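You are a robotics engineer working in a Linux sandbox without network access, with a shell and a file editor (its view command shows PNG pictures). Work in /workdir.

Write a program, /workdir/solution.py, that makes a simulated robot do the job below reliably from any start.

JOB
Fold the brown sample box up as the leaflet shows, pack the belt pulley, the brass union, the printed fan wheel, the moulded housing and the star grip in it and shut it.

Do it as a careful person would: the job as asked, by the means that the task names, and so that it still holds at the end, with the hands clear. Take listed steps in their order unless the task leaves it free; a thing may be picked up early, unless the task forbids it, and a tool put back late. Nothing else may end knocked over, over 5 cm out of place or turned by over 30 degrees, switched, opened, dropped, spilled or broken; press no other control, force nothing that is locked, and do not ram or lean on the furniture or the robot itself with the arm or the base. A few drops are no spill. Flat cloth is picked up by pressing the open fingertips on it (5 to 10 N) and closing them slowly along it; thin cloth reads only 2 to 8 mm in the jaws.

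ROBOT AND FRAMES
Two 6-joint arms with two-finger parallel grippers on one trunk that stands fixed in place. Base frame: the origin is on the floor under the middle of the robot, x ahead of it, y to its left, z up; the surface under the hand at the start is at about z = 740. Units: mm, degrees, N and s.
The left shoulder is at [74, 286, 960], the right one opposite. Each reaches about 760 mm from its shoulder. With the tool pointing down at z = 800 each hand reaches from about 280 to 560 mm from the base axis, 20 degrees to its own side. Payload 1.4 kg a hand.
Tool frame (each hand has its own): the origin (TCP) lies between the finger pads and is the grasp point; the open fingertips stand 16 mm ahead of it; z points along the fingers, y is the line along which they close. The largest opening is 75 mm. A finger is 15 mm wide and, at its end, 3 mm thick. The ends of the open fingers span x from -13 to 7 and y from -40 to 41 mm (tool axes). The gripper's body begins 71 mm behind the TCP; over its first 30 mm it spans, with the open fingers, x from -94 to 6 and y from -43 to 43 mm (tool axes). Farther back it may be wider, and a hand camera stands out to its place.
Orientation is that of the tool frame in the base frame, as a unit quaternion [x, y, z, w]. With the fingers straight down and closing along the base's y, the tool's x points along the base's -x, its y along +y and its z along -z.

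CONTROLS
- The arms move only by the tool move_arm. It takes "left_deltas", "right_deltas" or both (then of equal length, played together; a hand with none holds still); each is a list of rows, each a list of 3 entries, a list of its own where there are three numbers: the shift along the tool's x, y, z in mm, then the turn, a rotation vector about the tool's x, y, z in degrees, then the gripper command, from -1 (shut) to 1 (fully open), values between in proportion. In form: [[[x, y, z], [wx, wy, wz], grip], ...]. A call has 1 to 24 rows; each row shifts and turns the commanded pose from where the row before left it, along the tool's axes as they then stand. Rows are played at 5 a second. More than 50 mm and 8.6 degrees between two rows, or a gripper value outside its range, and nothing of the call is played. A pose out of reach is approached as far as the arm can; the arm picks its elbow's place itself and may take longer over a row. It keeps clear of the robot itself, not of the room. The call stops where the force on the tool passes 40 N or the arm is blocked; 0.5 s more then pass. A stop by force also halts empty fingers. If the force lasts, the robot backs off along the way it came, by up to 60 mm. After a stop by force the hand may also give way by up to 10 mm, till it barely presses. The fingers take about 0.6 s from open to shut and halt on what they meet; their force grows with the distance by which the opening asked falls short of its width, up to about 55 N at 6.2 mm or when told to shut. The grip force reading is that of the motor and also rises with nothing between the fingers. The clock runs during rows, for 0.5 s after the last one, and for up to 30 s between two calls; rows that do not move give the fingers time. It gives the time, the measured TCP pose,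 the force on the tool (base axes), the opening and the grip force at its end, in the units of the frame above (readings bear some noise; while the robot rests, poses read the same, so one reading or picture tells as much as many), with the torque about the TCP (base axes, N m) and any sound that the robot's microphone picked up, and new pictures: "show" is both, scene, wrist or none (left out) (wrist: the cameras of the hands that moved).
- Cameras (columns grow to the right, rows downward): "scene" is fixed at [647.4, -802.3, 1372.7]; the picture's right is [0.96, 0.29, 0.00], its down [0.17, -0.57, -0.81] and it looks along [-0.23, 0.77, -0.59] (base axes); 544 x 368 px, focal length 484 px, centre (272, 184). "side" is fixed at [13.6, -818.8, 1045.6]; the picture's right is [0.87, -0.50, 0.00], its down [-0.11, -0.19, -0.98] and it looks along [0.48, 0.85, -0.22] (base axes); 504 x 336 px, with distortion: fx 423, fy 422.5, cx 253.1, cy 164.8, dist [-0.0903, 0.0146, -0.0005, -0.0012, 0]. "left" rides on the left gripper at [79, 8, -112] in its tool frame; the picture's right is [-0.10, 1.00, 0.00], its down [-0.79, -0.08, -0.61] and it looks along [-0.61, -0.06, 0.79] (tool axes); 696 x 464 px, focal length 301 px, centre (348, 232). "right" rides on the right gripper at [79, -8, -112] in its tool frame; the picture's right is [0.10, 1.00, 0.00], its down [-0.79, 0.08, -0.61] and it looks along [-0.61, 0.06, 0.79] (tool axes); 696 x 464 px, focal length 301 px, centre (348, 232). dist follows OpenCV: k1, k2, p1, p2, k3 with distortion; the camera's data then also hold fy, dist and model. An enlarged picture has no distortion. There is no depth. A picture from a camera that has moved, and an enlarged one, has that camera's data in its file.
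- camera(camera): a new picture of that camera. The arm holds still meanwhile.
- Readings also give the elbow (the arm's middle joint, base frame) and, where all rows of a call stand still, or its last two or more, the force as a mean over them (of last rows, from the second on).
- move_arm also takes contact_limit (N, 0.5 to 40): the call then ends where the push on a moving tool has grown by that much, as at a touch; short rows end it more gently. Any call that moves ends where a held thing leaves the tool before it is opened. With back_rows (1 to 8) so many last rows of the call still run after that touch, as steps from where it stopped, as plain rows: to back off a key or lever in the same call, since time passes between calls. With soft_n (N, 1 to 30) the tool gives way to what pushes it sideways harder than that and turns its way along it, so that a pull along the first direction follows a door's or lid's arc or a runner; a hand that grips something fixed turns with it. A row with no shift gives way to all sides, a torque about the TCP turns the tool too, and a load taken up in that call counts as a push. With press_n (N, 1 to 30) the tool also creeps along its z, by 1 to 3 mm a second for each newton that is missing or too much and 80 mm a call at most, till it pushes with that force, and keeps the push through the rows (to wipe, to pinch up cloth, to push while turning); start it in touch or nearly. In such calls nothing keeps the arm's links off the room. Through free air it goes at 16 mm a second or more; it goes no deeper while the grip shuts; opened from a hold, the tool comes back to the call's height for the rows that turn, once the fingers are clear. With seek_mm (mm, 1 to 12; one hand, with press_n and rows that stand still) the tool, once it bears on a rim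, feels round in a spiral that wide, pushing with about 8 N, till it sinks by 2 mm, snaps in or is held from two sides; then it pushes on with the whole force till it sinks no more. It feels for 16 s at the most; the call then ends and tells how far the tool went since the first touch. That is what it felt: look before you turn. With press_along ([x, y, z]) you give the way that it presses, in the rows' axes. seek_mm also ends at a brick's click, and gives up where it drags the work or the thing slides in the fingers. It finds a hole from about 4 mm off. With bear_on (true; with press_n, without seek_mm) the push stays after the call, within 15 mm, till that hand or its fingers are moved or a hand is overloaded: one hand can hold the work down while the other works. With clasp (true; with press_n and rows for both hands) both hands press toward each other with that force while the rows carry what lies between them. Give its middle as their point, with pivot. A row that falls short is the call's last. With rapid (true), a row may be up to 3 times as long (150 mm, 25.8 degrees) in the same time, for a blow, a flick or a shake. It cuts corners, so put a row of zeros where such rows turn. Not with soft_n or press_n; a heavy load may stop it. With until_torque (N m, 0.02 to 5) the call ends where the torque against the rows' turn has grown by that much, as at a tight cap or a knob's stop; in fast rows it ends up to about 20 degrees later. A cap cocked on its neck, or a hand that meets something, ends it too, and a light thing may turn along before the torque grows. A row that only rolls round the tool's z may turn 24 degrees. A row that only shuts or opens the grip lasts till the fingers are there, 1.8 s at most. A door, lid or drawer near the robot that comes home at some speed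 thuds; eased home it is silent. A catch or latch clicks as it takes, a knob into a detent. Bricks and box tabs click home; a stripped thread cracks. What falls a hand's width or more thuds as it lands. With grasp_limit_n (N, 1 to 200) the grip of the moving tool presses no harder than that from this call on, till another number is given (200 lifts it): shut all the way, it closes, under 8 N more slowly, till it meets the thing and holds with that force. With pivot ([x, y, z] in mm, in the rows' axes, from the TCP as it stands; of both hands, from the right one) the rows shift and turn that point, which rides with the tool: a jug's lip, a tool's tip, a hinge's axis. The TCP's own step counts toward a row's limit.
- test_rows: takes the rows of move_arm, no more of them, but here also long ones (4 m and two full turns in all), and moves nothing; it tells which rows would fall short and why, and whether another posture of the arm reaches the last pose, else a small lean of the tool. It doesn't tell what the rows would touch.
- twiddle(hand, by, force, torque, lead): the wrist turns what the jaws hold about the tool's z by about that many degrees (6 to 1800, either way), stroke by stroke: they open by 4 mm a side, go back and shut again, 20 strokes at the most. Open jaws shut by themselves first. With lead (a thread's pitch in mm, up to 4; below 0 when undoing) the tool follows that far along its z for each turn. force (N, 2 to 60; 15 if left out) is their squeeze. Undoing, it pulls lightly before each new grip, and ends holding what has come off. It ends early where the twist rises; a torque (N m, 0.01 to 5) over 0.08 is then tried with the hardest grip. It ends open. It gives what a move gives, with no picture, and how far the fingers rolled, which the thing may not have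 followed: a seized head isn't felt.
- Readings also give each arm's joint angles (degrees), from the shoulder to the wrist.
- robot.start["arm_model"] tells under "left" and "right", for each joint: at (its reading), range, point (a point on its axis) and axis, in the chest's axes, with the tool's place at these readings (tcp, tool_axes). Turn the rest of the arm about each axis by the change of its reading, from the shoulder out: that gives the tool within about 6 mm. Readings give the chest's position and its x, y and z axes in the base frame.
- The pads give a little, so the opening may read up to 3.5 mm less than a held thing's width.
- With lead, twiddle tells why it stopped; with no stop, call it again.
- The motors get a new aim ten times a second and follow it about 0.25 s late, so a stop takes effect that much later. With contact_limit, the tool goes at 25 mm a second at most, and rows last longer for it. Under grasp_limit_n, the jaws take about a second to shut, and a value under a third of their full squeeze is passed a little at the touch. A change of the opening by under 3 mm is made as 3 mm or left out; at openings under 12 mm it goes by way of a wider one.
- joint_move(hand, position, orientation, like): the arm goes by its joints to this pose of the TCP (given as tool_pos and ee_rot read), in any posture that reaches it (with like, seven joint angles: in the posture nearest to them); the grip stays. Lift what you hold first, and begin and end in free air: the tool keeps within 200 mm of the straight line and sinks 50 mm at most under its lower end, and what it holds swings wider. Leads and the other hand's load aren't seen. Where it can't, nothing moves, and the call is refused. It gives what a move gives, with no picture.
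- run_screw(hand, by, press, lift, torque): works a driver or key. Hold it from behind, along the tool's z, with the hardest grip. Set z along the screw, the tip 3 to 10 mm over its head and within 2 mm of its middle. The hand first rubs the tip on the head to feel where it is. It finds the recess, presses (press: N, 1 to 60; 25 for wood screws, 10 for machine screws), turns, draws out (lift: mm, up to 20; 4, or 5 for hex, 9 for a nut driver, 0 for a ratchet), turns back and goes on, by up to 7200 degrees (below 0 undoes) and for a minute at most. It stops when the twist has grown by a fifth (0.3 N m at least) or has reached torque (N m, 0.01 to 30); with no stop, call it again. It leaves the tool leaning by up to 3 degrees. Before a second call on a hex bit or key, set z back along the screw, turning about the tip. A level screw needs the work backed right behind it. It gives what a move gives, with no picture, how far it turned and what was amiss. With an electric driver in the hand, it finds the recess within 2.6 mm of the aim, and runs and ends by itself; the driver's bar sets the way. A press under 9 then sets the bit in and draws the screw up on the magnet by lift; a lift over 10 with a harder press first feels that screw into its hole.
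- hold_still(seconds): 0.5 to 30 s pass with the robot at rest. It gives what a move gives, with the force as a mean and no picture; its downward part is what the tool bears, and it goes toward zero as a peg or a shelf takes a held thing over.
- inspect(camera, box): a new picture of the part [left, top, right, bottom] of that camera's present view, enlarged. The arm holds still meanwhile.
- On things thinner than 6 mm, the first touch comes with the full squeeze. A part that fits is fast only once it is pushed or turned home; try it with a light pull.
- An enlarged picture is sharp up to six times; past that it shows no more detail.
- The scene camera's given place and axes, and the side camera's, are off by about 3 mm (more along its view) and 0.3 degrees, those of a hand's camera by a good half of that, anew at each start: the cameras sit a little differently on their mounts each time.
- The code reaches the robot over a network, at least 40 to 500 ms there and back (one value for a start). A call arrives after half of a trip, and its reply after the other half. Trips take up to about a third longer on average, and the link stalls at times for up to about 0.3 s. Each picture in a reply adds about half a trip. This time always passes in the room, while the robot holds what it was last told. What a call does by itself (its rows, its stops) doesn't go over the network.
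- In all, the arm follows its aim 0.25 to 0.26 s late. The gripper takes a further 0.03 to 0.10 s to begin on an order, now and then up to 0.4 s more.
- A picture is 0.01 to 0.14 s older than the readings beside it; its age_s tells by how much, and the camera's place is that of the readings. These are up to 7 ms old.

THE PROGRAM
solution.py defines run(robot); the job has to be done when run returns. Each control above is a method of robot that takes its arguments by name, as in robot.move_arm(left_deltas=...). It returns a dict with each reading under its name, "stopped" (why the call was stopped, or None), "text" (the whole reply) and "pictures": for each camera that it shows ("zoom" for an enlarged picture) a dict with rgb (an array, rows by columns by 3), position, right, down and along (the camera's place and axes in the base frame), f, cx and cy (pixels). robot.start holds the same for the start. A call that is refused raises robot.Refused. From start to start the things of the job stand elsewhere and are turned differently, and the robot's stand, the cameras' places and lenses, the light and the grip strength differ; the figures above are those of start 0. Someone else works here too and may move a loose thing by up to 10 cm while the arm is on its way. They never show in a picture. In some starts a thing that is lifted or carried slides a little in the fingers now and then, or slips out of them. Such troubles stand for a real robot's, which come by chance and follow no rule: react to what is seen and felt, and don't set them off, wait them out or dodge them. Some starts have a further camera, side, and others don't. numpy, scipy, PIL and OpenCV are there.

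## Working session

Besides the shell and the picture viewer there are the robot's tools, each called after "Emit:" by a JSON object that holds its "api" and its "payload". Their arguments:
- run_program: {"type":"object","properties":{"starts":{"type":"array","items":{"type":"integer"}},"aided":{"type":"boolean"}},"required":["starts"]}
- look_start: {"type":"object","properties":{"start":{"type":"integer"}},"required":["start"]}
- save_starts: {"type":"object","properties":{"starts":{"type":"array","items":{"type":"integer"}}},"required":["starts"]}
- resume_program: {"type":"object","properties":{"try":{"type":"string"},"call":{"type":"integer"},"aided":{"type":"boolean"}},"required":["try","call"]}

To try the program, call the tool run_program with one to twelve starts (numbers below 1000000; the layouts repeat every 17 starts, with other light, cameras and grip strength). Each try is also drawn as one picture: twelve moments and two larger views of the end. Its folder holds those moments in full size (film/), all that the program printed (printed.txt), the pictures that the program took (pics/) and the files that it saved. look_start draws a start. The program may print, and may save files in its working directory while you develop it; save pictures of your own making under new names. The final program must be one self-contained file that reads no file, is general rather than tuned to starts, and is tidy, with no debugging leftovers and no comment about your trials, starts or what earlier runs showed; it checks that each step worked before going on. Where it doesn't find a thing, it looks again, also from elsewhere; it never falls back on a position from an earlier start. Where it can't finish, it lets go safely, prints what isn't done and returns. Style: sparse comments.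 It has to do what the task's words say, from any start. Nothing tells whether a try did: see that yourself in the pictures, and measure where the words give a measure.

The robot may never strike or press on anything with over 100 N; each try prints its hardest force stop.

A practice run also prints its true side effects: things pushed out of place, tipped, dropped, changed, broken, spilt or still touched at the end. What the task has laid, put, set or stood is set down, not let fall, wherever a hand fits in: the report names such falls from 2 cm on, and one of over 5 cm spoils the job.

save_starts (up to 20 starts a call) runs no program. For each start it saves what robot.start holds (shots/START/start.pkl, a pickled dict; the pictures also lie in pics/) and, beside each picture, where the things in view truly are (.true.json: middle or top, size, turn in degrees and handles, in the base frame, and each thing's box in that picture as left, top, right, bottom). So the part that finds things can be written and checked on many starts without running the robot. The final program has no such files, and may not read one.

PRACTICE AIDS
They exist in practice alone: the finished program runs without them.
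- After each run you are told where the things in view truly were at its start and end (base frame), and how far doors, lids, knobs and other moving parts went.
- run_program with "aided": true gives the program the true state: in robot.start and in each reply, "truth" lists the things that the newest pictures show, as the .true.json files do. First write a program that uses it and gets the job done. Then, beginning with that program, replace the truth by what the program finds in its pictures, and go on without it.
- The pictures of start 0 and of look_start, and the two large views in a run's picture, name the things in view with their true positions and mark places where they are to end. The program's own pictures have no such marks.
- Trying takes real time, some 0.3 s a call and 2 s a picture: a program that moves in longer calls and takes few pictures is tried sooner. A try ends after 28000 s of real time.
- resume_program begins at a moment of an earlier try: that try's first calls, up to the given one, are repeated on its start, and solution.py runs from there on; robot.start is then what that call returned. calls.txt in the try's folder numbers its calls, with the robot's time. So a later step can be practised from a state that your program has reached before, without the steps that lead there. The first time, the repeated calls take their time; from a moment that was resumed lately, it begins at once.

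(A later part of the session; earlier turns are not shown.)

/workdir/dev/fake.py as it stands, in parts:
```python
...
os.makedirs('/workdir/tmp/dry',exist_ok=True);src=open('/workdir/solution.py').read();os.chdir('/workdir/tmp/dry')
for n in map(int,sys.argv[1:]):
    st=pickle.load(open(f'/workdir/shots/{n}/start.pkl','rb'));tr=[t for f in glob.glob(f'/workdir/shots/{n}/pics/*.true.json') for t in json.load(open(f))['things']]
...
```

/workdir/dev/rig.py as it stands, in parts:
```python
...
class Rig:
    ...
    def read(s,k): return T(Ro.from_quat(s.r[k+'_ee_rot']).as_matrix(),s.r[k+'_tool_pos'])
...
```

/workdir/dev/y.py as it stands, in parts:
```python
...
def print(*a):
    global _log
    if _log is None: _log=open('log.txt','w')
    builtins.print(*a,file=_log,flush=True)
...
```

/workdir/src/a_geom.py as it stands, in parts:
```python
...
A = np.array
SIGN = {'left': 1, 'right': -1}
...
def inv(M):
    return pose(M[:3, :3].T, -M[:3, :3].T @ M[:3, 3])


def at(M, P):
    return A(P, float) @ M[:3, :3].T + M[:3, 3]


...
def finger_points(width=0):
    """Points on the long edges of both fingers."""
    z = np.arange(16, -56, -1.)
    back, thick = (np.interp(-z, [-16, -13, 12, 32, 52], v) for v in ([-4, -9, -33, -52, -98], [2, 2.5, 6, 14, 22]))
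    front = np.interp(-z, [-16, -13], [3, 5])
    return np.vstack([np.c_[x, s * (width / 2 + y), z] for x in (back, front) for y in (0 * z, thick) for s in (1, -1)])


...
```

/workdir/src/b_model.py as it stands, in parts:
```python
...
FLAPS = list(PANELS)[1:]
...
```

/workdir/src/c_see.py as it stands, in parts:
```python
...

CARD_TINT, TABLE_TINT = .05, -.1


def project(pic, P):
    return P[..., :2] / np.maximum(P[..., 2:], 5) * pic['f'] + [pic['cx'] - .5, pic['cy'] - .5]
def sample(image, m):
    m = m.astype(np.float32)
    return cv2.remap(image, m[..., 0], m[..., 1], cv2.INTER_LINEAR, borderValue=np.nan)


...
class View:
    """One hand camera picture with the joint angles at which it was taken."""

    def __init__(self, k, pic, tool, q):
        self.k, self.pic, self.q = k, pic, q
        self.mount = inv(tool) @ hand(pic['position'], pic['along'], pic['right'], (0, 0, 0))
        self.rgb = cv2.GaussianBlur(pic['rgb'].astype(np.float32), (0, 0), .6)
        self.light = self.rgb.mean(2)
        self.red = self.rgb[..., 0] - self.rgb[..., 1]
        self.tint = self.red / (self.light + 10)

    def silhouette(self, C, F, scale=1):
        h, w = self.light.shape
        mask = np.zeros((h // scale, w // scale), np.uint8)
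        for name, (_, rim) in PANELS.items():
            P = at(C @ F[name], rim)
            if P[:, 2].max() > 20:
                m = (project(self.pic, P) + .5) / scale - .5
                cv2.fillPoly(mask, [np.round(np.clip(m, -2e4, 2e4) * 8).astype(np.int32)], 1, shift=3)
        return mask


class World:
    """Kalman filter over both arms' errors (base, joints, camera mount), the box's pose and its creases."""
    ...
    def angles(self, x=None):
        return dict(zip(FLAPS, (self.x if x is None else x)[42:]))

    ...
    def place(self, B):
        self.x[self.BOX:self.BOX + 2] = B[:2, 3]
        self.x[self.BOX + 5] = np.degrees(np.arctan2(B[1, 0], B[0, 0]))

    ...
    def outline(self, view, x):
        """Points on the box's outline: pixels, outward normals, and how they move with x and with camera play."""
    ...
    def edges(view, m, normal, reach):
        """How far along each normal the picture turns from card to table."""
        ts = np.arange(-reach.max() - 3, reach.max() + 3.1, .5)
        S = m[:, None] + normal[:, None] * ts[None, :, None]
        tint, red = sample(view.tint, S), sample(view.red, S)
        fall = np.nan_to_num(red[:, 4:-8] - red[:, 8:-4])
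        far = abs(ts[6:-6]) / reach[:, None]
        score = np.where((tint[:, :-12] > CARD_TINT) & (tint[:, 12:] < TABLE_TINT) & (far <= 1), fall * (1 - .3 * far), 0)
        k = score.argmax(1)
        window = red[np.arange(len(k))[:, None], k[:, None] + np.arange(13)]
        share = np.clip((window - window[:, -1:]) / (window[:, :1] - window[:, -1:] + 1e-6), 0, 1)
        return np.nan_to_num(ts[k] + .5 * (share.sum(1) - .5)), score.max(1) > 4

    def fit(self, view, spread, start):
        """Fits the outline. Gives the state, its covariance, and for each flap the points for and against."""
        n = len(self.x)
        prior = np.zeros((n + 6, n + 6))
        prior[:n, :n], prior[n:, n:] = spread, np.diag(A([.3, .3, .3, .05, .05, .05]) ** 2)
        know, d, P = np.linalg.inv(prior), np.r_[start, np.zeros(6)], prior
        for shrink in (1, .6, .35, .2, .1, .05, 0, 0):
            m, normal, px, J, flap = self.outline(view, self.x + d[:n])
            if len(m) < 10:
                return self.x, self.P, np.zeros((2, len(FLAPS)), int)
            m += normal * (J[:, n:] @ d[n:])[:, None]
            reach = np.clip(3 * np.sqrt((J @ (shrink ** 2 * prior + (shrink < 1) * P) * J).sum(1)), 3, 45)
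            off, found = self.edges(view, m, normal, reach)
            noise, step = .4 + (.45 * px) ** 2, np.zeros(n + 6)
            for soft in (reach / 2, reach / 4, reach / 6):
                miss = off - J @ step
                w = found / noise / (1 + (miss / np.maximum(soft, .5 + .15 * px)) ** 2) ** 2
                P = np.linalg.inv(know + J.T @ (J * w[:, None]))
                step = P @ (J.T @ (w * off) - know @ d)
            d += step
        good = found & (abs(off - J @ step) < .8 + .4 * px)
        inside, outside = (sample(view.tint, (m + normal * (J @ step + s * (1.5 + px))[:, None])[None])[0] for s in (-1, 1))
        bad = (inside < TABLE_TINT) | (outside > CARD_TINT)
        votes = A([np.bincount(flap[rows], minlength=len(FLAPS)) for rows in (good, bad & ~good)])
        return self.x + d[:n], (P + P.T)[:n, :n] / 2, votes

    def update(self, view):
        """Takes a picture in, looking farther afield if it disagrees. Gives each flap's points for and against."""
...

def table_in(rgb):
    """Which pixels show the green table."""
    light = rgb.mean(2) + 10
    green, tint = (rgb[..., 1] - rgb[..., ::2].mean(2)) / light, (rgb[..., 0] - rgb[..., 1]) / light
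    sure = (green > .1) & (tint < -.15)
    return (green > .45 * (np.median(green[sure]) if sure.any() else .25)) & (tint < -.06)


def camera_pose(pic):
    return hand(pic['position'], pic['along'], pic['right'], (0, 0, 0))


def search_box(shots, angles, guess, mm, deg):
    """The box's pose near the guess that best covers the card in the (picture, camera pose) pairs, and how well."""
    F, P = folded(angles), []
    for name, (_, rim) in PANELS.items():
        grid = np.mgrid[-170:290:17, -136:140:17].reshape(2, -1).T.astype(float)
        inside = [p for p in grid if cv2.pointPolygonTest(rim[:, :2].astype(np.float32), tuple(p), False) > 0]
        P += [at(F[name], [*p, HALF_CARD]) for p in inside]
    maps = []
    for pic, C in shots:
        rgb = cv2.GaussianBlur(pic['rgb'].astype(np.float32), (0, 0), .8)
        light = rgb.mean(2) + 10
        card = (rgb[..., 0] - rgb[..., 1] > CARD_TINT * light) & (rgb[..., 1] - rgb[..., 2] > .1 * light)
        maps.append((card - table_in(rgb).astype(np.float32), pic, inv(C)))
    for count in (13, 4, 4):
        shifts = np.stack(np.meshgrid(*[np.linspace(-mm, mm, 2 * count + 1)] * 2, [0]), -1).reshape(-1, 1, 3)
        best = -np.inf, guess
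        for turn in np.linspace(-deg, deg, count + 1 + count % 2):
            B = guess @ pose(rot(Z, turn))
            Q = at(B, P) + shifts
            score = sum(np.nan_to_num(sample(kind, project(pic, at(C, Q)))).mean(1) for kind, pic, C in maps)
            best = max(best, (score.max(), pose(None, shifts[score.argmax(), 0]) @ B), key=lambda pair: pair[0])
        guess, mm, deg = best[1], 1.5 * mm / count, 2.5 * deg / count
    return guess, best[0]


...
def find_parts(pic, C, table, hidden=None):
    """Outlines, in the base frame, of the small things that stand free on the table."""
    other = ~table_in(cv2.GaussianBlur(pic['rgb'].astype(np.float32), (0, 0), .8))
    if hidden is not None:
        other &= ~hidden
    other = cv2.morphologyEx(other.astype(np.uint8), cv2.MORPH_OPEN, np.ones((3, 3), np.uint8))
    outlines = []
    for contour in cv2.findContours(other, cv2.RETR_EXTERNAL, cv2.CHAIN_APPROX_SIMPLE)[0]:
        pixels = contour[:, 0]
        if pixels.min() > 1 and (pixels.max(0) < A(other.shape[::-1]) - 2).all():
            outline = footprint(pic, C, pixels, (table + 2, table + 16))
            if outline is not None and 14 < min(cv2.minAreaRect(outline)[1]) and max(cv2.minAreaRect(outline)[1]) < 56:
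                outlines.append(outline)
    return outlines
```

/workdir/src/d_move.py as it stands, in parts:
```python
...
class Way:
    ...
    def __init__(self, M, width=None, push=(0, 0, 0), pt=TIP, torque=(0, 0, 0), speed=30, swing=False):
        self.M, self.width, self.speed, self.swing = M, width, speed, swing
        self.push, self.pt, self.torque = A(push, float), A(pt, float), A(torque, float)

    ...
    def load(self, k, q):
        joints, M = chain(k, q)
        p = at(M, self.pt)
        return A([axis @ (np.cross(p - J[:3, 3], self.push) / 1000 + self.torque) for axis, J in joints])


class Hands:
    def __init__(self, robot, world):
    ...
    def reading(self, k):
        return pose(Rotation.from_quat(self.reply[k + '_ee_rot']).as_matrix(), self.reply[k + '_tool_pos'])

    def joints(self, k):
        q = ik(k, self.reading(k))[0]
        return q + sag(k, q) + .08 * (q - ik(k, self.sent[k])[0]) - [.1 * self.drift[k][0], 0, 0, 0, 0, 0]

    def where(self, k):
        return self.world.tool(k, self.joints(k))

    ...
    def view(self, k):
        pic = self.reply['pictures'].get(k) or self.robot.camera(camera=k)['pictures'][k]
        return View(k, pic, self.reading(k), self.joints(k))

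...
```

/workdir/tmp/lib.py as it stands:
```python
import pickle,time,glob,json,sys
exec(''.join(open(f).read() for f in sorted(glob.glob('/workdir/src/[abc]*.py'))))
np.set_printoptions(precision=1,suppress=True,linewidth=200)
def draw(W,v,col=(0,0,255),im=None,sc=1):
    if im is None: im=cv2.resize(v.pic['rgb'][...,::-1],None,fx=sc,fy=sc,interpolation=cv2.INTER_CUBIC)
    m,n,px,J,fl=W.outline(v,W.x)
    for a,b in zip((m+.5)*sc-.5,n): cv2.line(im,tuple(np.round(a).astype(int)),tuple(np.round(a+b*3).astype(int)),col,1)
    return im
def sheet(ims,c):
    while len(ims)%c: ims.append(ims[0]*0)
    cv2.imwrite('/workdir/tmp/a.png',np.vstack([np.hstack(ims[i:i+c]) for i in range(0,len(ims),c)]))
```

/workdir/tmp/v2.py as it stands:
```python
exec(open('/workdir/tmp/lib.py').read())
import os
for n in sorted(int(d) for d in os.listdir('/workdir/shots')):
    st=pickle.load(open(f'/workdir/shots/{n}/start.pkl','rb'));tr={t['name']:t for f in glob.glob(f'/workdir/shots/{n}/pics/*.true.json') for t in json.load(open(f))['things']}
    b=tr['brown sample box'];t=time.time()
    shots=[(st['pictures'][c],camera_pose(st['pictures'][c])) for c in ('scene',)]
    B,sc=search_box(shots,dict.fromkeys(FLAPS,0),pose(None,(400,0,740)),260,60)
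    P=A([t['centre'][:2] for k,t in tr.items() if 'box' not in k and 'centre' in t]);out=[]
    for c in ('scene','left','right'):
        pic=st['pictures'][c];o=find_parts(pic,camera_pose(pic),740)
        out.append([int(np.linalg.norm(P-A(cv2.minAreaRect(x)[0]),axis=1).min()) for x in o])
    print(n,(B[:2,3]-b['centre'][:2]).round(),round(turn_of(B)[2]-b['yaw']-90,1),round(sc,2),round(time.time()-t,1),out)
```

```bash
cd /workdir && cat > tmp/v3.py <<'EOF'
exec(open('/workdir/tmp/lib.py').read())
run=sorted(glob.glob('/workdir/runs/'+sys.argv[1]+'*'))[-1];V=pickle.load(open(run+'/views.pkl','rb'));ims=[]
for d in V:
    if f"{d['n']}{d['k'][0]}" not in sys.argv[2].split(','): continue
    W=World(740);W.x,W.P=d['x'].copy(),d['P'].copy();v=View(d['k'],d['pic'],d['tool'],d['q']);a0=W.angles();W.play=d["play"]
    x,P,g=W.fit(v,W.P,np.zeros(len(W.x)));im=np.ascontiguousarray(v.pic['rgb'][...,::-1])
    m,n,px,J,fl=W.outline(v,x);ins,out=(sample(v.tint,(m+n*(s*(1.5+px))[:,None])[None])[0] for s in(-1,1))
    for a,b,i,o in zip(m,n,ins,out): cv2.line(im,tuple(np.round(a).astype(int)),tuple(np.round(a+b*4).astype(int)),(0,0,255) if i<TABLE_TINT else (255,0,255) if o>CARD_TINT else (255,0,0),1)
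    ims.append(im);g=dict(zip(FLAPS,g.T));a=W.angles(x)
    print(d['n'],d['k'],' '.join(f"{n}:{a0[n]:.0f}>{a[n]:.0f}/{d['ang'].get(n,[-1])[0]:.0f}#{g[n][0]}-{g[n][1]}" for n in FLAPS if g[n][1]>1), 'out tint',np.nanpercentile(out,[10,50,90]).round(2).tolist(),'in',np.nanpercentile(ins,[10,50,90]).round(2).tolist())
sheet(ims,2)
EOF
python3 tmp/v3.py 055_start0 11r,17r,31l,38r | cut -c1-420
```

```text
11 right tuck:0>-0/-1#3-49 left wing:-0>0/0#22-7 right wing:0>0/0#17-18 out tint [-0.22, -0.2, 0.08] in [0.05, 0.21, 0.23]
17 right tuck:0>0/-1#0-55 left wing:8>3/2#13-20 right wing:0>0/0#15-13 out tint [-0.24, -0.22, 0.11] in [0.07, 0.22, 0.23]
31 left tuck:0>0/-1#0-45 left wing:2>2/2#11-7 right wing:-0>-0/1#12-16 out tint [-0.51, -0.22, 0.11] in [0.05, 0.19, 0.31]
38 right tuck:0>0/-1#0-52 left wing:2>2/2#8-18 right wing:-0>-0/1#4-24 out tint [-0.23, -0.19, 0.07] in [0.06, 0.2, 0.27]
```

View /workdir/tmp/a.png

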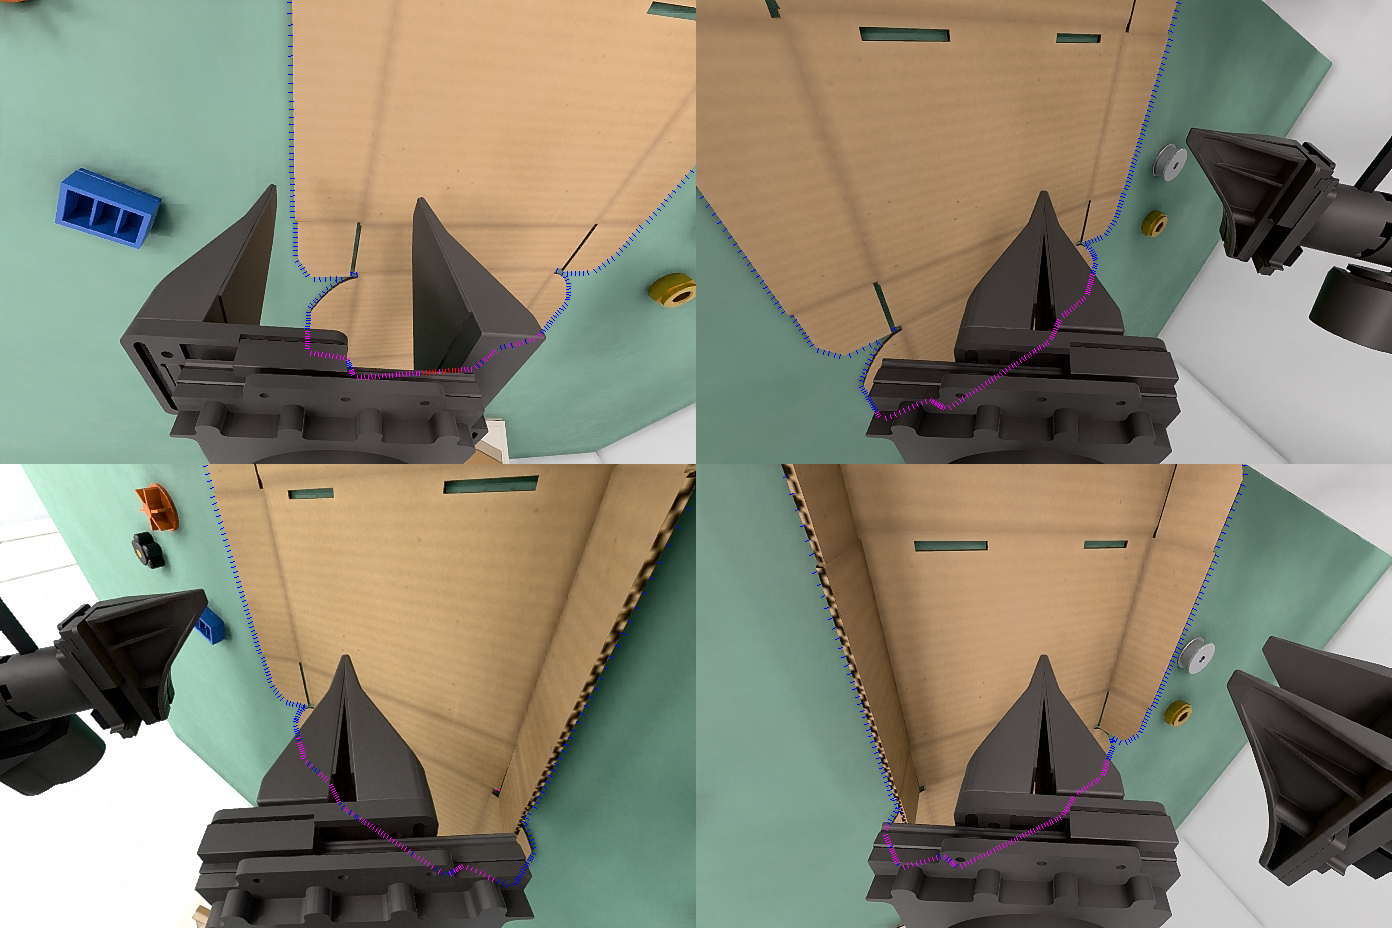

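```bash
cd /workdir && cat > tmp/c1.py <<'EOF'
exec(open('/workdir/tmp/lib.py').read())
def f(px):
    px=px.reshape(-1,3).astype(float);L=px.mean(1)+10
    return np.c_[(px[:,0]-px[:,1])/L,(px[:,1]-px[:,2])/L,(px[:,0]-px[:,2])/L,L-10]
R=[]
for d in sorted(glob.glob('/workdir/shots/*/start.pkl')):
    st=pickle.load(open(d,'rb'))
    for k in SIGN:
        rgb=cv2.GaussianBlur(st['pictures'][k]['rgb'].astype(np.float32),(0,0),.6);g=f(rgb[400:460,250:450]);a=f(rgb[:300])
        card=a[(a[:,0]>.1)&(a[:,1]>.12)&(a[:,0]<.45)&(a[:,1]<.5)&(a[:,3]>70)];tab=a[(a[:,0]<-.12)&(a[:,1]>-.02)&(a[:,3]>70)]
        R.append(np.r_[np.median(g,0),np.percentile(g[:,2],98),np.median(card,0) if len(card)>2000 else [np.nan]*4,np.median(tab,0)])
R=A(R);np.set_printoptions(precision=2)
print('gripper rg gb rb L rb98 | card rg gb rb L | table')
for p in(0,10,50,90,100): print(p,np.nanpercentile(R,p,axis=0))
ok=~np.isnan(R[:,5]);print(np.corrcoef(R[ok][:,[0,2,5,7,9,11]].T))
print('card rb - gripper rb',np.nanpercentile(R[:,7]-R[:,2],[0,10,50,100]),'table rg - gripper rg',np.percentile(R[:,9]-R[:,0],[0,50,90,100]),'card rg - gripper',np.nanpercentile(R[:,5]-R[:,0],[0,10,50,100]))
EOF
python3 tmp/c1.py
```

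```text
gripper rg gb rb L rb98 | card rg gb rb L | table
0 [ -0.09  -0.17  -0.22  35.35  -0.13   0.14   0.16   0.33 124.83  -0.37   0.    -0.36 132.62]
10 [ -0.03  -0.1   -0.12  41.19  -0.08   0.15   0.19   0.35 134.75  -0.29   0.05  -0.24 138.76]
50 [  0.02  -0.03   0.    58.29   0.04   0.19   0.23   0.43 165.32  -0.25   0.09  -0.16 153.67]
90 [  0.08   0.03   0.08  74.54   0.16   0.25   0.26   0.48 187.26  -0.21   0.12  -0.11 176.16]
100 [  0.14   0.06   0.19 103.79   0.23   0.34   0.28   0.62 215.68  -0.15   0.16   0.02 209.28]
[[1.   0.87 0.93 0.89 0.91 0.87]
 [0.87 1.   0.78 0.92 0.76 0.95]
 [0.93 0.78 1.   0.93 0.92 0.86]
 [0.89 0.92 0.93 1.   0.85 0.96]
 [0.91 0.76 0.92 0.85 1.   0.86]
 [0.87 0.95 0.86 0.96 0.86 1.  ]]
card rb - gripper rb [0.36 0.38 0.42 0.55] table rg - gripper rg [-0.32 -0.28 -0.25 -0.23] card rg - gripper [0.12 0.15 0.17 0.2 ]
```

```bash
cd /workdir && cat > tmp/c2.py <<'EOF'
exec(open('/workdir/tmp/lib.py').read())
np.set_printoptions(precision=2)
def f(px):
    px=px.reshape(-1,3).astype(float);L=px.mean(1)+10
    return np.c_[(px[:,0]-px[:,1])/L,(px[:,1]-px[:,2])/L,L-10]
for run in('055_start0','055_start13','056_start14','053_start13'):
    V=pickle.load(open(f'/workdir/runs/{run}/views.pkl','rb'))
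    for k in SIGN:
        R=[]
        for d in V:
            if d['k']!=k: continue
            rgb=cv2.GaussianBlur(d['pic']['rgb'].astype(np.float32),(0,0),.6);a=f(rgb[:380]);g=f(rgb[410:460,250:450])
            card=a[(a[:,0]>.1)&(a[:,1]>.12)&(a[:,0]<.45)&(a[:,1]<.5)&(a[:,2]>70)];tab=a[(a[:,0]<-.12)&(a[:,1]>-.02)&(a[:,2]>70)]
            if len(card)>1000 and len(tab)>1000: R.append(np.r_[np.median(g,0),np.median(card,0),np.median(tab,0)])
        R=A(R);print(run,k,len(R),'min',R.min(0),'max',R.max(0))
EOF
python3 tmp/c2.py
```

```text
055_start0 left 17 min [ -0.03   0.02  16.87   0.19   0.25 128.53  -0.28   0.12 119.17] max [  0.06   0.04  67.44   0.21   0.29 188.86  -0.23   0.14 163.74]
055_start0 right 19 min [  0.06   0.01  23.22   0.22   0.23 122.74  -0.24   0.1  106.47] max [  0.1    0.02  77.25   0.24   0.26 172.82  -0.21   0.12 180.57]
055_start13 left 17 min [ -0.19  -0.18  22.95   0.14   0.19 141.59  -0.3    0.04 141.17] max [ -0.02  -0.08  65.19   0.17   0.22 179.4   -0.27   0.05 175.61]
055_start13 right 19 min [ -0.02  -0.13  30.66   0.17   0.21 133.85  -0.28   0.07 132.31] max [  0.01  -0.05  70.96   0.2    0.24 184.01  -0.26   0.08 185.35]
056_start14 left 9 min [ -0.08  -0.01  10.01   0.2    0.23 113.87  -0.29   0.1  106.96] max [  0.05   0.    60.35   0.22   0.26 163.48  -0.24   0.11 161.52]
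056_start14 right 9 min [ -0.01  -0.01  27.46   0.17   0.23 137.27  -0.28   0.1  132.64] max [  0.01   0.01  83.78   0.18   0.26 181.88  -0.24   0.11 206.3 ]
053_start13 left 8 min [ -0.09  -0.14  35.01   0.15   0.2  134.33  -0.3    0.04 121.32] max [ -0.02  -0.07  78.45   0.2    0.26 173.7   -0.29   0.05 176.26]
053_start13 right 6 min [  0.    -0.07  59.58   0.19   0.24 123.54  -0.27   0.07 139.83] max [  0.    -0.04  77.09   0.2    0.25 147.29  -0.26   0.08 193.69]
```

```bash
cd /workdir && cat > tmp/v4.py <<'EOF'
exec(open('/workdir/tmp/lib.py').read())
for run in sys.argv[1:]:
    r,n=run.split(':');V=[d for d in pickle.load(open(glob.glob(f'/workdir/runs/{r}*')[0]+'/views.pkl','rb')) if 3<d['n']<int(n)];G=[]
    for d in V:
        W=World(740);W.x,W.P=d['x'].copy(),d['P'].copy();v=View(d['k'],d['pic'],d['tool'],d['q']);G.append(W.fit(v,W.P,np.zeros(len(W.x)))[2].sum(1))
    G=A(G);print(run,'good',G[:,0].mean().round(),'bad',G[:,1].mean().round(),G[:,1])
EOF
python3 tmp/v4.py 055_start0:60 055_start13:72 056_start14:99 053_start13:999
python3 - <<'EOF'
p='/workdir/src/c_see.py';s=open(p).read()
s=s.replace('''CARD_TINT, TABLE_TINT = .05, -.1


def project''','''def tints(pic, blur=.6):
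    """With the green table as the colour reference: red less green, and where the picture shows card (1) or table (-1)."""
    rgb = cv2.GaussianBlur(pic['rgb'].astype(np.float32), (0, 0), blur)
    green = rgb[..., 1] - rgb[..., ::2].mean(2) > .11 * (rgb.mean(2) + 10)
    if green.sum() > 3000:
        gain = A([136, 180, 165]) / np.median(rgb[green], 0)
        rgb *= gain / gain.mean()
    r, g, b = (rgb / (rgb.mean(2, keepdims=True) + 10)).transpose(2, 0, 1)
    card, table = (r - g > .06) & (r - b > .22), (r - g < -.1) & (2 * g - r - b > .15)
    return rgb, card - table.astype(np.float32)


def project''')
s=s.replace('''    """With the green table as the colour reference: red less green, and where the picture shows card (1) or table (-1)."""''','''    """The picture with its colour cast taken out, and where it shows card (1) or the green table (-1)."""''')
s=s.replace('''        self.rgb = cv2.GaussianBlur(pic['rgb'].astype(np.float32), (0, 0), .6)
        self.light = self.rgb.mean(2)
        self.red = self.rgb[..., 0] - self.rgb[..., 1]
        self.tint = self.red / (self.light + 10)
''','''        self.rgb, self.kind = tints(pic)
        self.red = self.rgb[..., 0] - self.rgb[..., 1]
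''')
s=s.replace("h, w = self.light.shape","h, w = self.kind.shape")
s=s.replace("tint, red = sample(view.tint, S), sample(view.red, S)","kind, red = sample(view.kind, S), sample(view.red, S)")
s=s.replace("(tint[:, :-12] > CARD_TINT) & (tint[:, 12:] < TABLE_TINT)","(kind[:, :-12] > .4) & (kind[:, 12:] < -.4)")
s=s.replace("sample(view.tint, (m + normal","sample(view.kind, (m + normal")
s=s.replace("bad = (inside < TABLE_TINT) | (outside > CARD_TINT)","bad = (inside < -.6) | (outside > .6)")
old=s[s.index("def table_in(rgb)"):s.index("def camera_pose")]
s=s.replace(old,"")
old=s[s.index("    maps = []\n"):s.index("    for count in (13, 4, 4)")]
s=s.replace(old,"    maps = [(tints(pic, .8)[1], pic, inv(C)) for pic, C in shots]\n")
s=s.replace("other = ~table_in(cv2.GaussianBlur(pic['rgb'].astype(np.float32), (0, 0), .8))","other = tints(pic, .8)[1] > -1")
open(p,'w').write(s)
EOF
python3 tmp/v4.py 055_start0:60 055_start13:72 056_start14:99 053_start13:999; python3 tmp/v2.py | cut -c1-200 | tail -24
```

```text
055_start0:60 good 158.0 bad 45.0 [ 3  5 67 75 15 22  1 24 18 74 88 20 86 24 69 86 94 35 37 50]
055_start13:72 good 156.0 bad 16.0 [ 0  4 72 33 19 12 49 13  2 21 12  5  0 12  5  7  8 24  4 22  1  0 57 14]
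056_start14:99 good 171.0 bad 15.0 [ 1 24 77 22 21  0 12  0  2  6  7  6]
053_start13:999 good 120.0 bad 24.0 [63 25  0 70 59 13 43 39  0  3 23  0  6 29  7  7]
055_start0:60 good 159.0 bad 13.0 [ 2  4 58 33  8 18  0  0  2 17  6  1  5 10 18 19  4 21 13 17]
055_start13:72 good 156.0 bad 11.0 [ 0  2 69 26 18 12  0  9  0 14  0  0  0 12  0  1  0 22  1 22  0  0 53  0]
056_start14:99 good 169.0 bad 12.0 [ 0 26 76 22 19  0  0  0  0  3  0  0]
053_start13:999 good 120.0 bad 17.0 [61 17  0 25 60 13 14 35  0  2 14  0  6 18  2  2]
0 [-4.  1.] -1.5 0.95 0.4 [[5, 1, 1, 8, 4], [31, 45, 29], [25, 10, 19, 7, 9]]
1 [-5.  2.] -0.0 0.94 0.4 [[6, 6, 4, 8, 5], [28, 33, 15, 13, 26], [18, 12, 14]]
2 [-9. -4.] -1.3 0.87 0.4 [[6, 8, 11, 12], [27, 18], [5, 6]]
3 [-1. -4.] 0.9 0.64 0.3 [[5, 4], [5, 15, 1], [15, 8, 6, 7]]
4 [5. 8.] -0.8 0.95 0.4 [[8, 3, 6, 8], [40, 21, 15, 32], [14, 7, 5]]
5 [-14.   5.] 1.4 0.98 0.4 [[9, 7, 4, 16, 15], [26], [18, 17, 19]]
6 [-6. -1.] 1.4 0.96 0.4 [[6, 6, 5, 7, 5], [4], [13, 14, 14]]
7 [-5. 18.] 0.7 0.81 0.4 [[11, 9, 12], [61, 32, 32], [10, 14]]
8 [0. 5.] -1.6 0.96 0.4 [[4, 1, 3, 4, 9], [35, 42, 3, 30, 7], [11, 10, 12]]
9 [ 2. -2.] 1.3 0.83 0.3 [[4, 8, 4], [11, 7, 8], [14, 15, 10]]
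10 [2. 9.] 1.3 0.9 0.3 [[8, 5, 8], [30, 38, 29], [24, 27]]
11 [-11.  -3.] 0.7 0.93 0.4 [[9, 11, 13, 14], [93, 58, 36], [17, 16, 6]]
12 [4. 1.] 1.6 0.95 0.3 [[4, 4, 4, 1], [21, 20, 11, 15], [3, 3, 5, 2]]
13 [-1. -2.] 2.6 0.93 0.3 [[5, 4, 2, 5, 3], [28, 18, 35, 21, 17], [2, 4, 1]]
14 [9. 3.] -2.3 0.92 0.4 [[5, 10, 6, 4], [16, 18], [7, 9]]
15 [-8. -1.] -0.3 0.85 0.3 [[3, 3], [14, 34, 34, 25, 30], [15, 5, 14]]
16 [-8.  8.] 0.1 0.96 0.3 [[8, 7, 4, 19], [13], [46, 7, 18, 1]]
117 [-12.  -1.] -0.3 0.71 0.3 [[10, 10, 10], [11, 35, 22, 31], [24, 12, 21]]
218 [-9. -3.] 1.3 0.93 0.3 [[5, 6, 7, 6], [17], [46, 10, 6, 42]]
319 [4. 9.] -1.0 0.96 0.4 [[7, 2, 6, 6], [30, 40, 23, 12], [18, 6, 16, 2]]
420 [-5.  1.] 1.6 0.83 0.3 [[4, 1, 72], [20, 14, 12], [3, 4, 3]]
521 [-8. -2.] 0.7 0.95 0.4 [[5, 5, 4, 7, 6], [90, 92, 55, 40], [21, 6, 8, 3]]
622 [-1.  1.] 1.3 0.9 0.3 [[0, 3, 5], [26, 39, 25], [64, 32, 37]]
```

```bash
cd /workdir && sed -i 's/v\.tint/v.kind/; s/i<TABLE_TINT/i<-.6/; s/o>CARD_TINT/o>.6/; s/, .out tint.*$/)/' tmp/v3.py && python3 tmp/v3.py 055_start13 6l,9l,10l,51r,38l,71l | cut -c1-300
```

```text
6 left tuck:0>0/-1#3-35 left side:-0>0/0#19-2 left back ear:-0>-0/0#0-15 left wing:-0>-0/-1#14-17
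9 left tuck:0>0/-1#39-14 right wing:-0>-0/0#19-4
10 left 
38 left tuck:0>0/-1#29-15 right wing:-0>-0/2#7-7
51 right tuck:0>0/-1#37-16 left wing:1>1/1#9-6
71 left 
```

View /workdir/tmp/a.png

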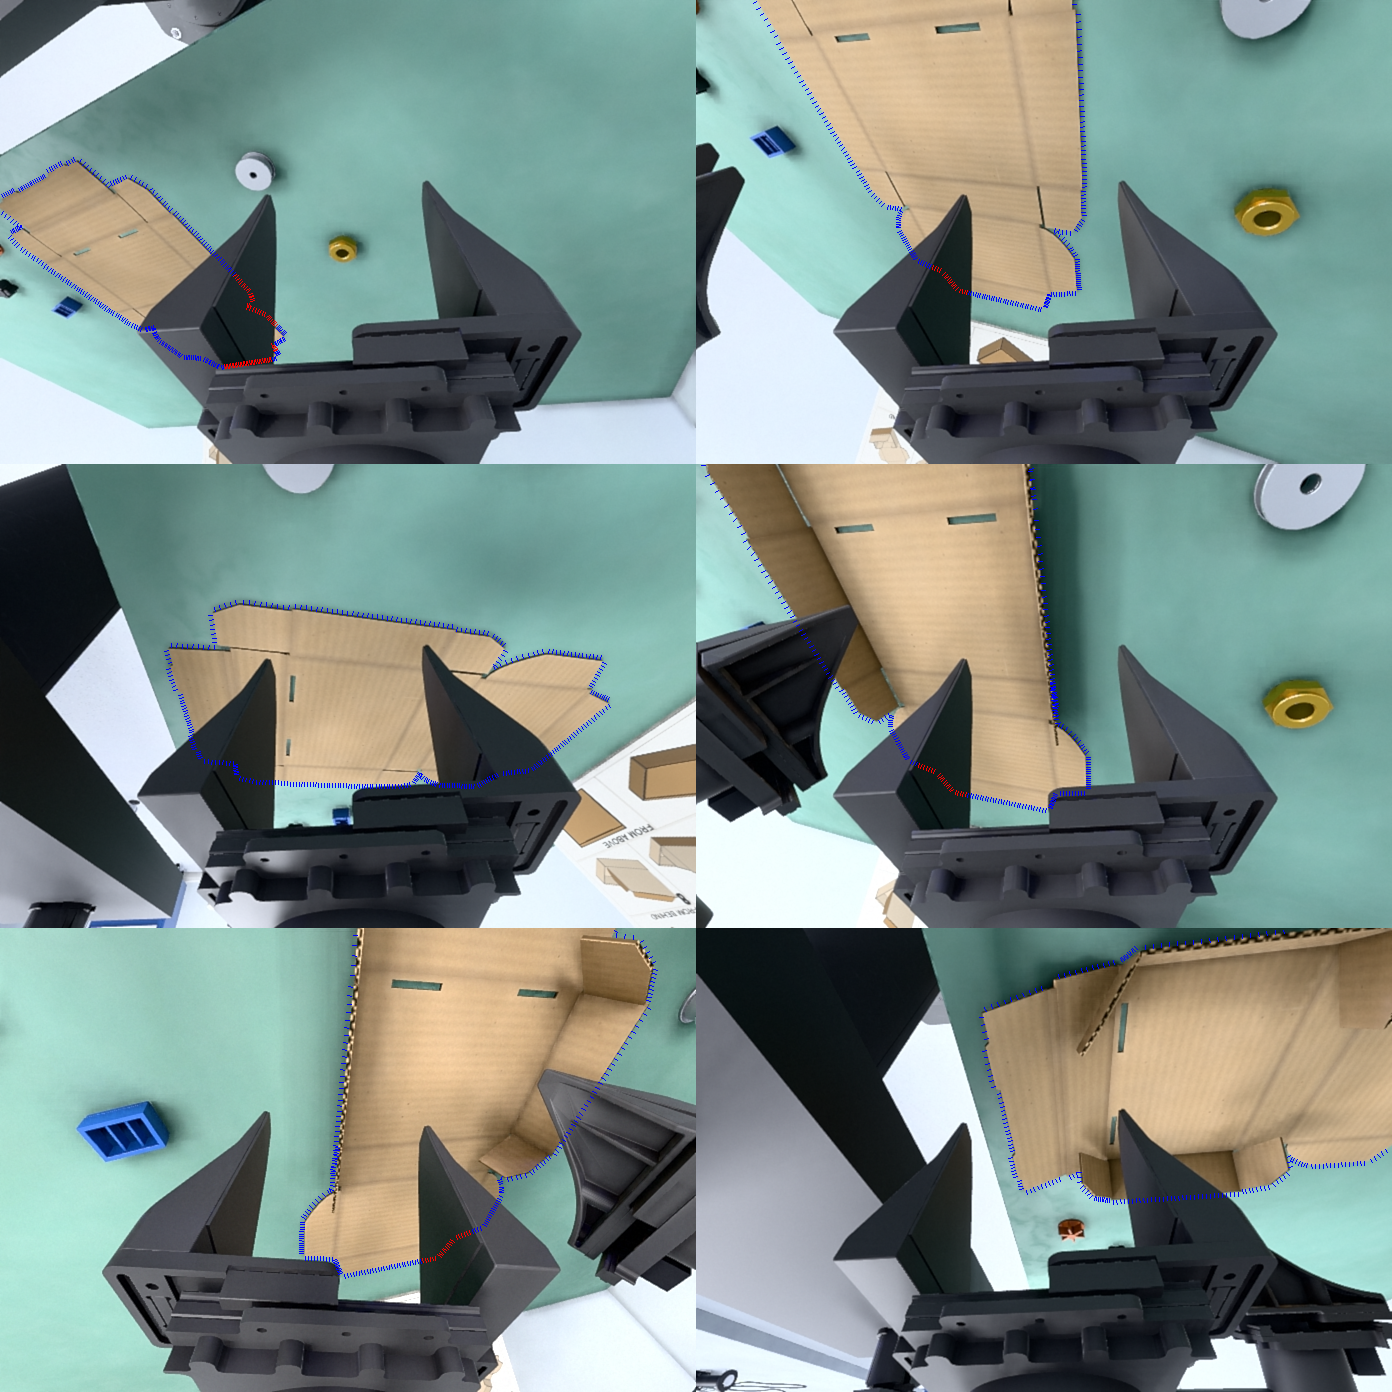

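```bash
cd /workdir && python3 - <<'EOF'
p='/workdir/src/c_see.py';s=open(p).read()
s=s.replace('''    def __init__(self, k, pic, tool, q):''','''    def __init__(self, k, pic, tool, q, width):''')
s=s.replace('''        self.red = self.rgb[..., 0] - self.rgb[..., 1]
''','''        self.red = self.rgb[..., 0] - self.rgb[..., 1]
        points = finger_points(width + .1)
        for s in (1, -1):
            outline = project(pic, at(inv(self.mount), points[(points[:, 1] * s > 0) & (points[:, 2] < 8)]))
            cv2.fillConvexPoly(self.kind, cv2.convexHull(np.round(outline).astype(np.int32)), 0)
''')
s=s.replace("card, table = (r - g > .06) & (r - b > .22), (r - g < -.1) & (2 * g - r - b > .15)","card, table = (r - g > .06) & (r - b > .22), (r - g < -.1) & (2 * g - r - b > .15) & (rgb[..., 1] > 42)")
s=s.replace("return rgb, card - table.astype(np.float32)","return rgb, np.ascontiguousarray(card - table.astype(np.float32))")
open(p,'w').write(s)
p='/workdir/src/d_move.py';s=open(p).read()
s=s.replace("self.reading(k), self.joints(k))","self.reading(k), self.joints(k), self.reply[k + '_width'])")
open(p,'w').write(s)
EOF
sed -i "s/d\['tool'\],d\['q'\])/d['tool'],d['q'],d['width'])/" tmp/v1.py tmp/v3.py tmp/v4.py; python3 tmp/v4.py 055_start0:60 055_start13:72 056_start14:99 053_start13:999; python3 tmp/v3.py 053_start13 218l,218r,238l,258l | cut -c1-300
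```

```text
055_start0:60 good 153.0 bad 2.0 [2 0 0 0 0 0 0 0 0 6 0 0 5 0 2 7 0 0 9 0]
055_start13:72 good 151.0 bad 2.0 [ 0  1  0  0  0  0  0  0  0  1  0  0  0  0  0  1  0  0  1  0  0  0 35  0]
056_start14:99 good 163.0 bad 1.0 [ 0  1  0  0  0  0  0  0  0  0  0 14]
053_start13:999 good 119.0 bad 6.0 [27  2  0  1 30 13  6  6  0  2  1  0  6  4  1  2]Traceback (most recent call last):
  File "/workdir/tmp/v3.py", line 11, in <module>
    sheet(ims,2)
    ~~~~~^^^^^^^
  File "<string>", line 11, in sheet
    return _nx.concatenate(arrs, 0, dtype=dtype, casting=casting)
           ~~~~~~~~~~~~~~~^^^^^^^^^^^^^^^^^^^^^^^^^^^^^^^^^^^^^^^
ValueError: need at least one array to concatenate
```

View /workdir/tmp/a.png

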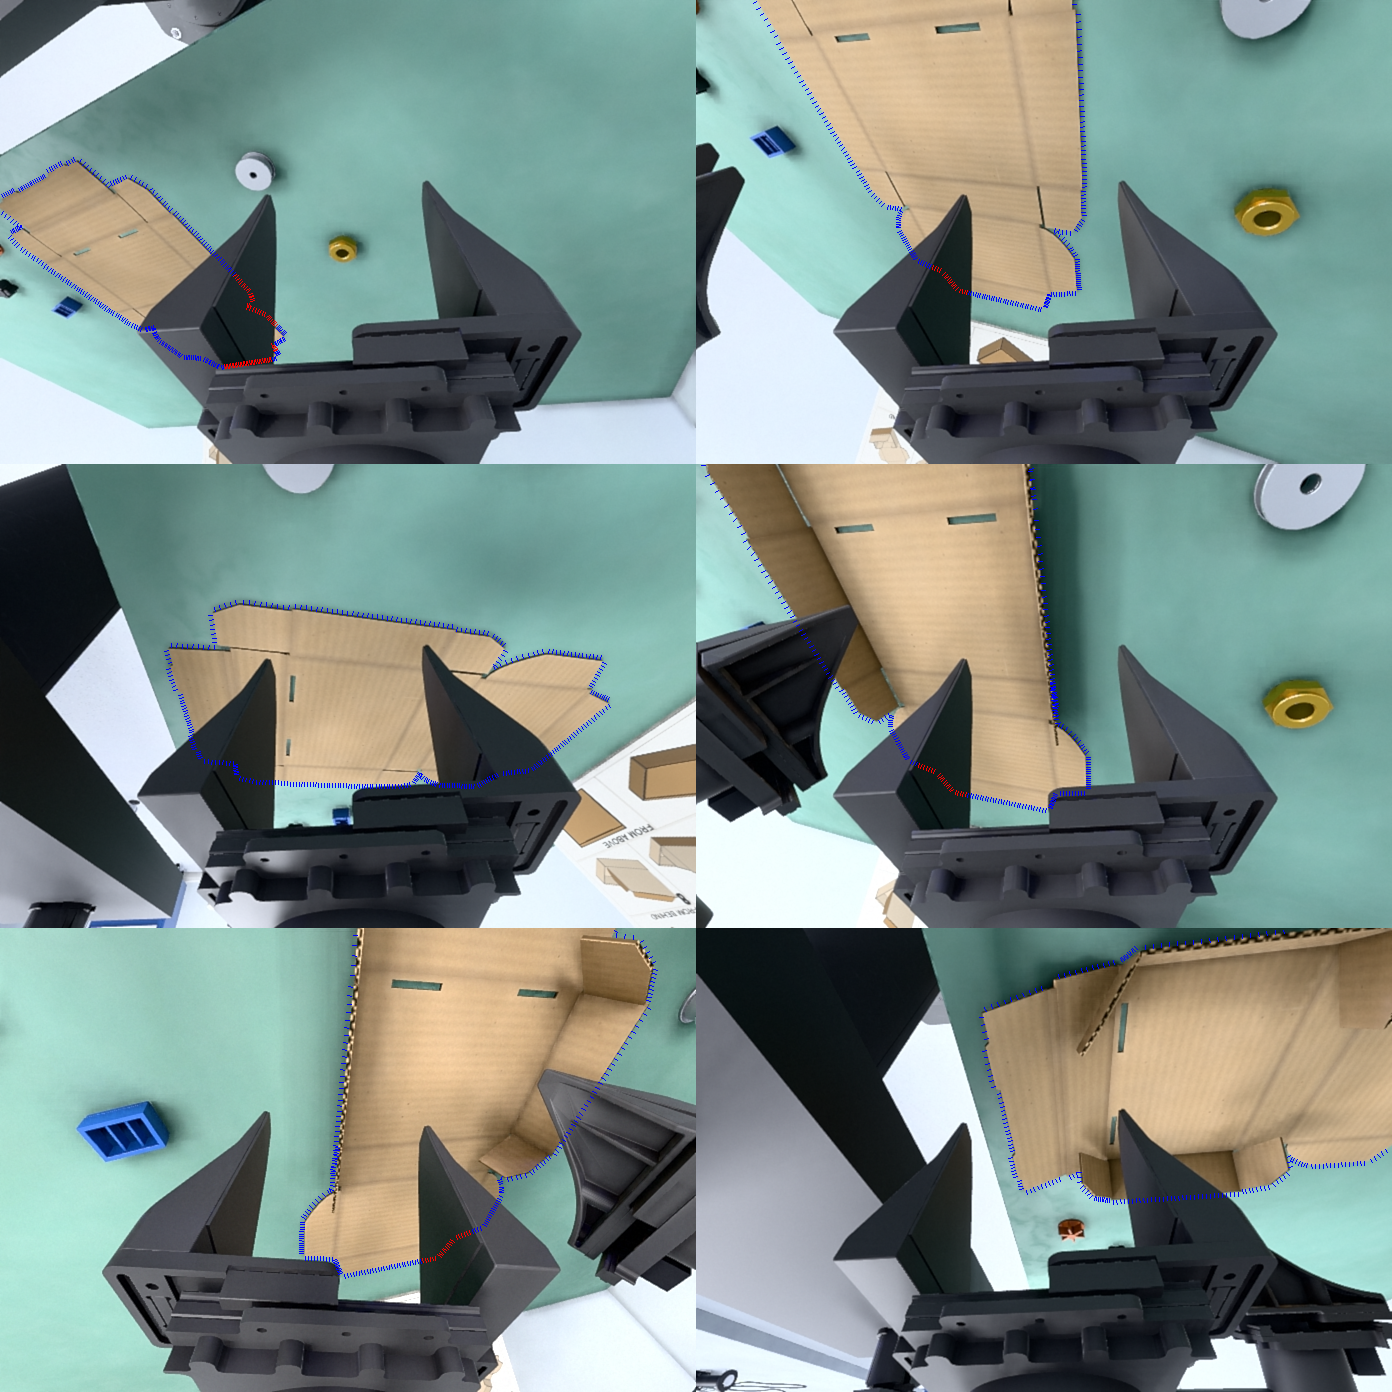

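```bash
cd /workdir
cat > dev/margins.py <<'EOF'
"""per-step margins for forced placements. args: x,y ..."""
import sys,os,numpy as np
src=open('/workdir/dev/fake.py').read()
src=src[:src.index("    r=R();")].replace("for n in map(int,sys.argv[1:]):","for n in [13]:")
TAB={}
for a in sys.argv[1:]:
    x,y=map(float,a.split(','));g={};exec(src,g);G=g['G'];A=np.array;res={};cur=['']
    def straighten(j): j.world.place(G['pose'](None,(x,y,740)));j.middle=y
    def audit(j,plan):
        r=res.setdefault(cur[0],{});n=max(map(len,plan.values()))
        def low(k,v,tag=''):
            if v<r.get(k,(99,))[0]: r[k]=(v,tag)
        for i in range(n):
            M={k:plan[k][min(i,len(plan[k])-1)].M if k in plan else G['LAST'].get(k,j.hands.where(k)) for k in G['SIGN']}
            low('H',G['gap'](M['left'],M['right']))
            for k in plan:
                w=plan[k][min(i,len(plan[k])-1)];q,sp=G['ik'](k,w.M);q=q+w.load(k,q)/G['STIFF'];Mc=G['fk'](k,q)
                for v,t in((sp/2,'r'),(88-abs(q[3]),'4'),(min(q[4]-2,178-q[4]),'5'),(118-abs(q[5]),'6')): low('L',v,k[0]+t)
                P=G['at'](Mc,G['HULL']);low('B',np.hypot(np.maximum(P[:,0]-140,0),np.maximum(abs(P[:,2]-868)-22,0)).min()-28,k[0])
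        G['LAST'].update({k:v[-1].M for k,v in plan.items()})
    G['audit']=audit;G['Job'].straighten=straighten
    def pr(*a):
        if a and a[0]=='#': cur[0]=a[1]
        elif a and 'File' in str(a[0]): print(a[0])
    G['print']=pr;G['run'](g['R']())
    for s,r in res.items(): TAB.setdefault(s,{})[a]=' '.join(f'{k}{v[0]:.0f}{v[1] and ":"+v[1]}' for k,v in r.items() if v[0]<{'L':4,'B':14,'H':14}[k])
print(' '*11,*[f'{a:24}' for a in sys.argv[1:]])
for s,r in TAB.items():
    if any(r.values()): print(f'{s:11}',*[f'{r.get(a,""):24}' for a in sys.argv[1:]])
EOF
dev/b ZOOM=False && python3 dev/margins.py 380,-55 380,0 380,55 380,110; python3 dev/margins.py 405,-55 405,0 405,55 405,110
```

```text
            380,-55                  380,0                    380,55                   380,110                 
calibrate   L2:l6                    L2:l6                    L2:l6                    L2:l6                   
left ears   B6:l H11                 B6:l H11                 B6:l H11                 L-9:l6 B6:l H11         
right ears  H11 B6:r                 H11 B6:r                 H11 B6:r                 H11 L-5:rr B6:r         
tip front   B-15:l                   B-16:l                   B-17:l                   L3:rr B-19:l            
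front       B12:l                    B12:l                    B12:l                    B12:l                   
back ears                                                                              L-8:rr                  
back        B9:l                     B9:l                     B9:r                     B9:r                    
tuck                                                                                   L-2:l4                  
wings                                                                                  L-7:rr                  
pack        L0:lr H-14                                                                                         
shut        H-13 L3:lr                                                                                         
            405,-55                  405,0                    405,55                   405,110                 
calibrate   L2:l6                    L2:l6                    L2:l6                    L2:l6                   
tip left                                                                               L-5:rr                  
tip right   L-8:l4                                                                                             
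left ears   L-3:lr H11               H11                      L1:l6 H11                L-11:l6 H11             
right ears  H11 L1:r6                H11                      H11 L-3:rr               H11 L-16:rr             
tip front   B9:l                     B8:l                     B7:l                     L3:rr B6:l              
front                                                                                  L3:rr                   
tabs                                                                                   L3:rr                   
back ears                                                                              L-8:rr                  
back        B9:l                     B9:l                     B9:r                     B9:r                    
tuck                                                                                   L-2:l4                  
wings                                                                                  L-7:rr                  
pack        L0:lr H-14                                                                                         
shut        H-13 L3:lr                                                                                         
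```

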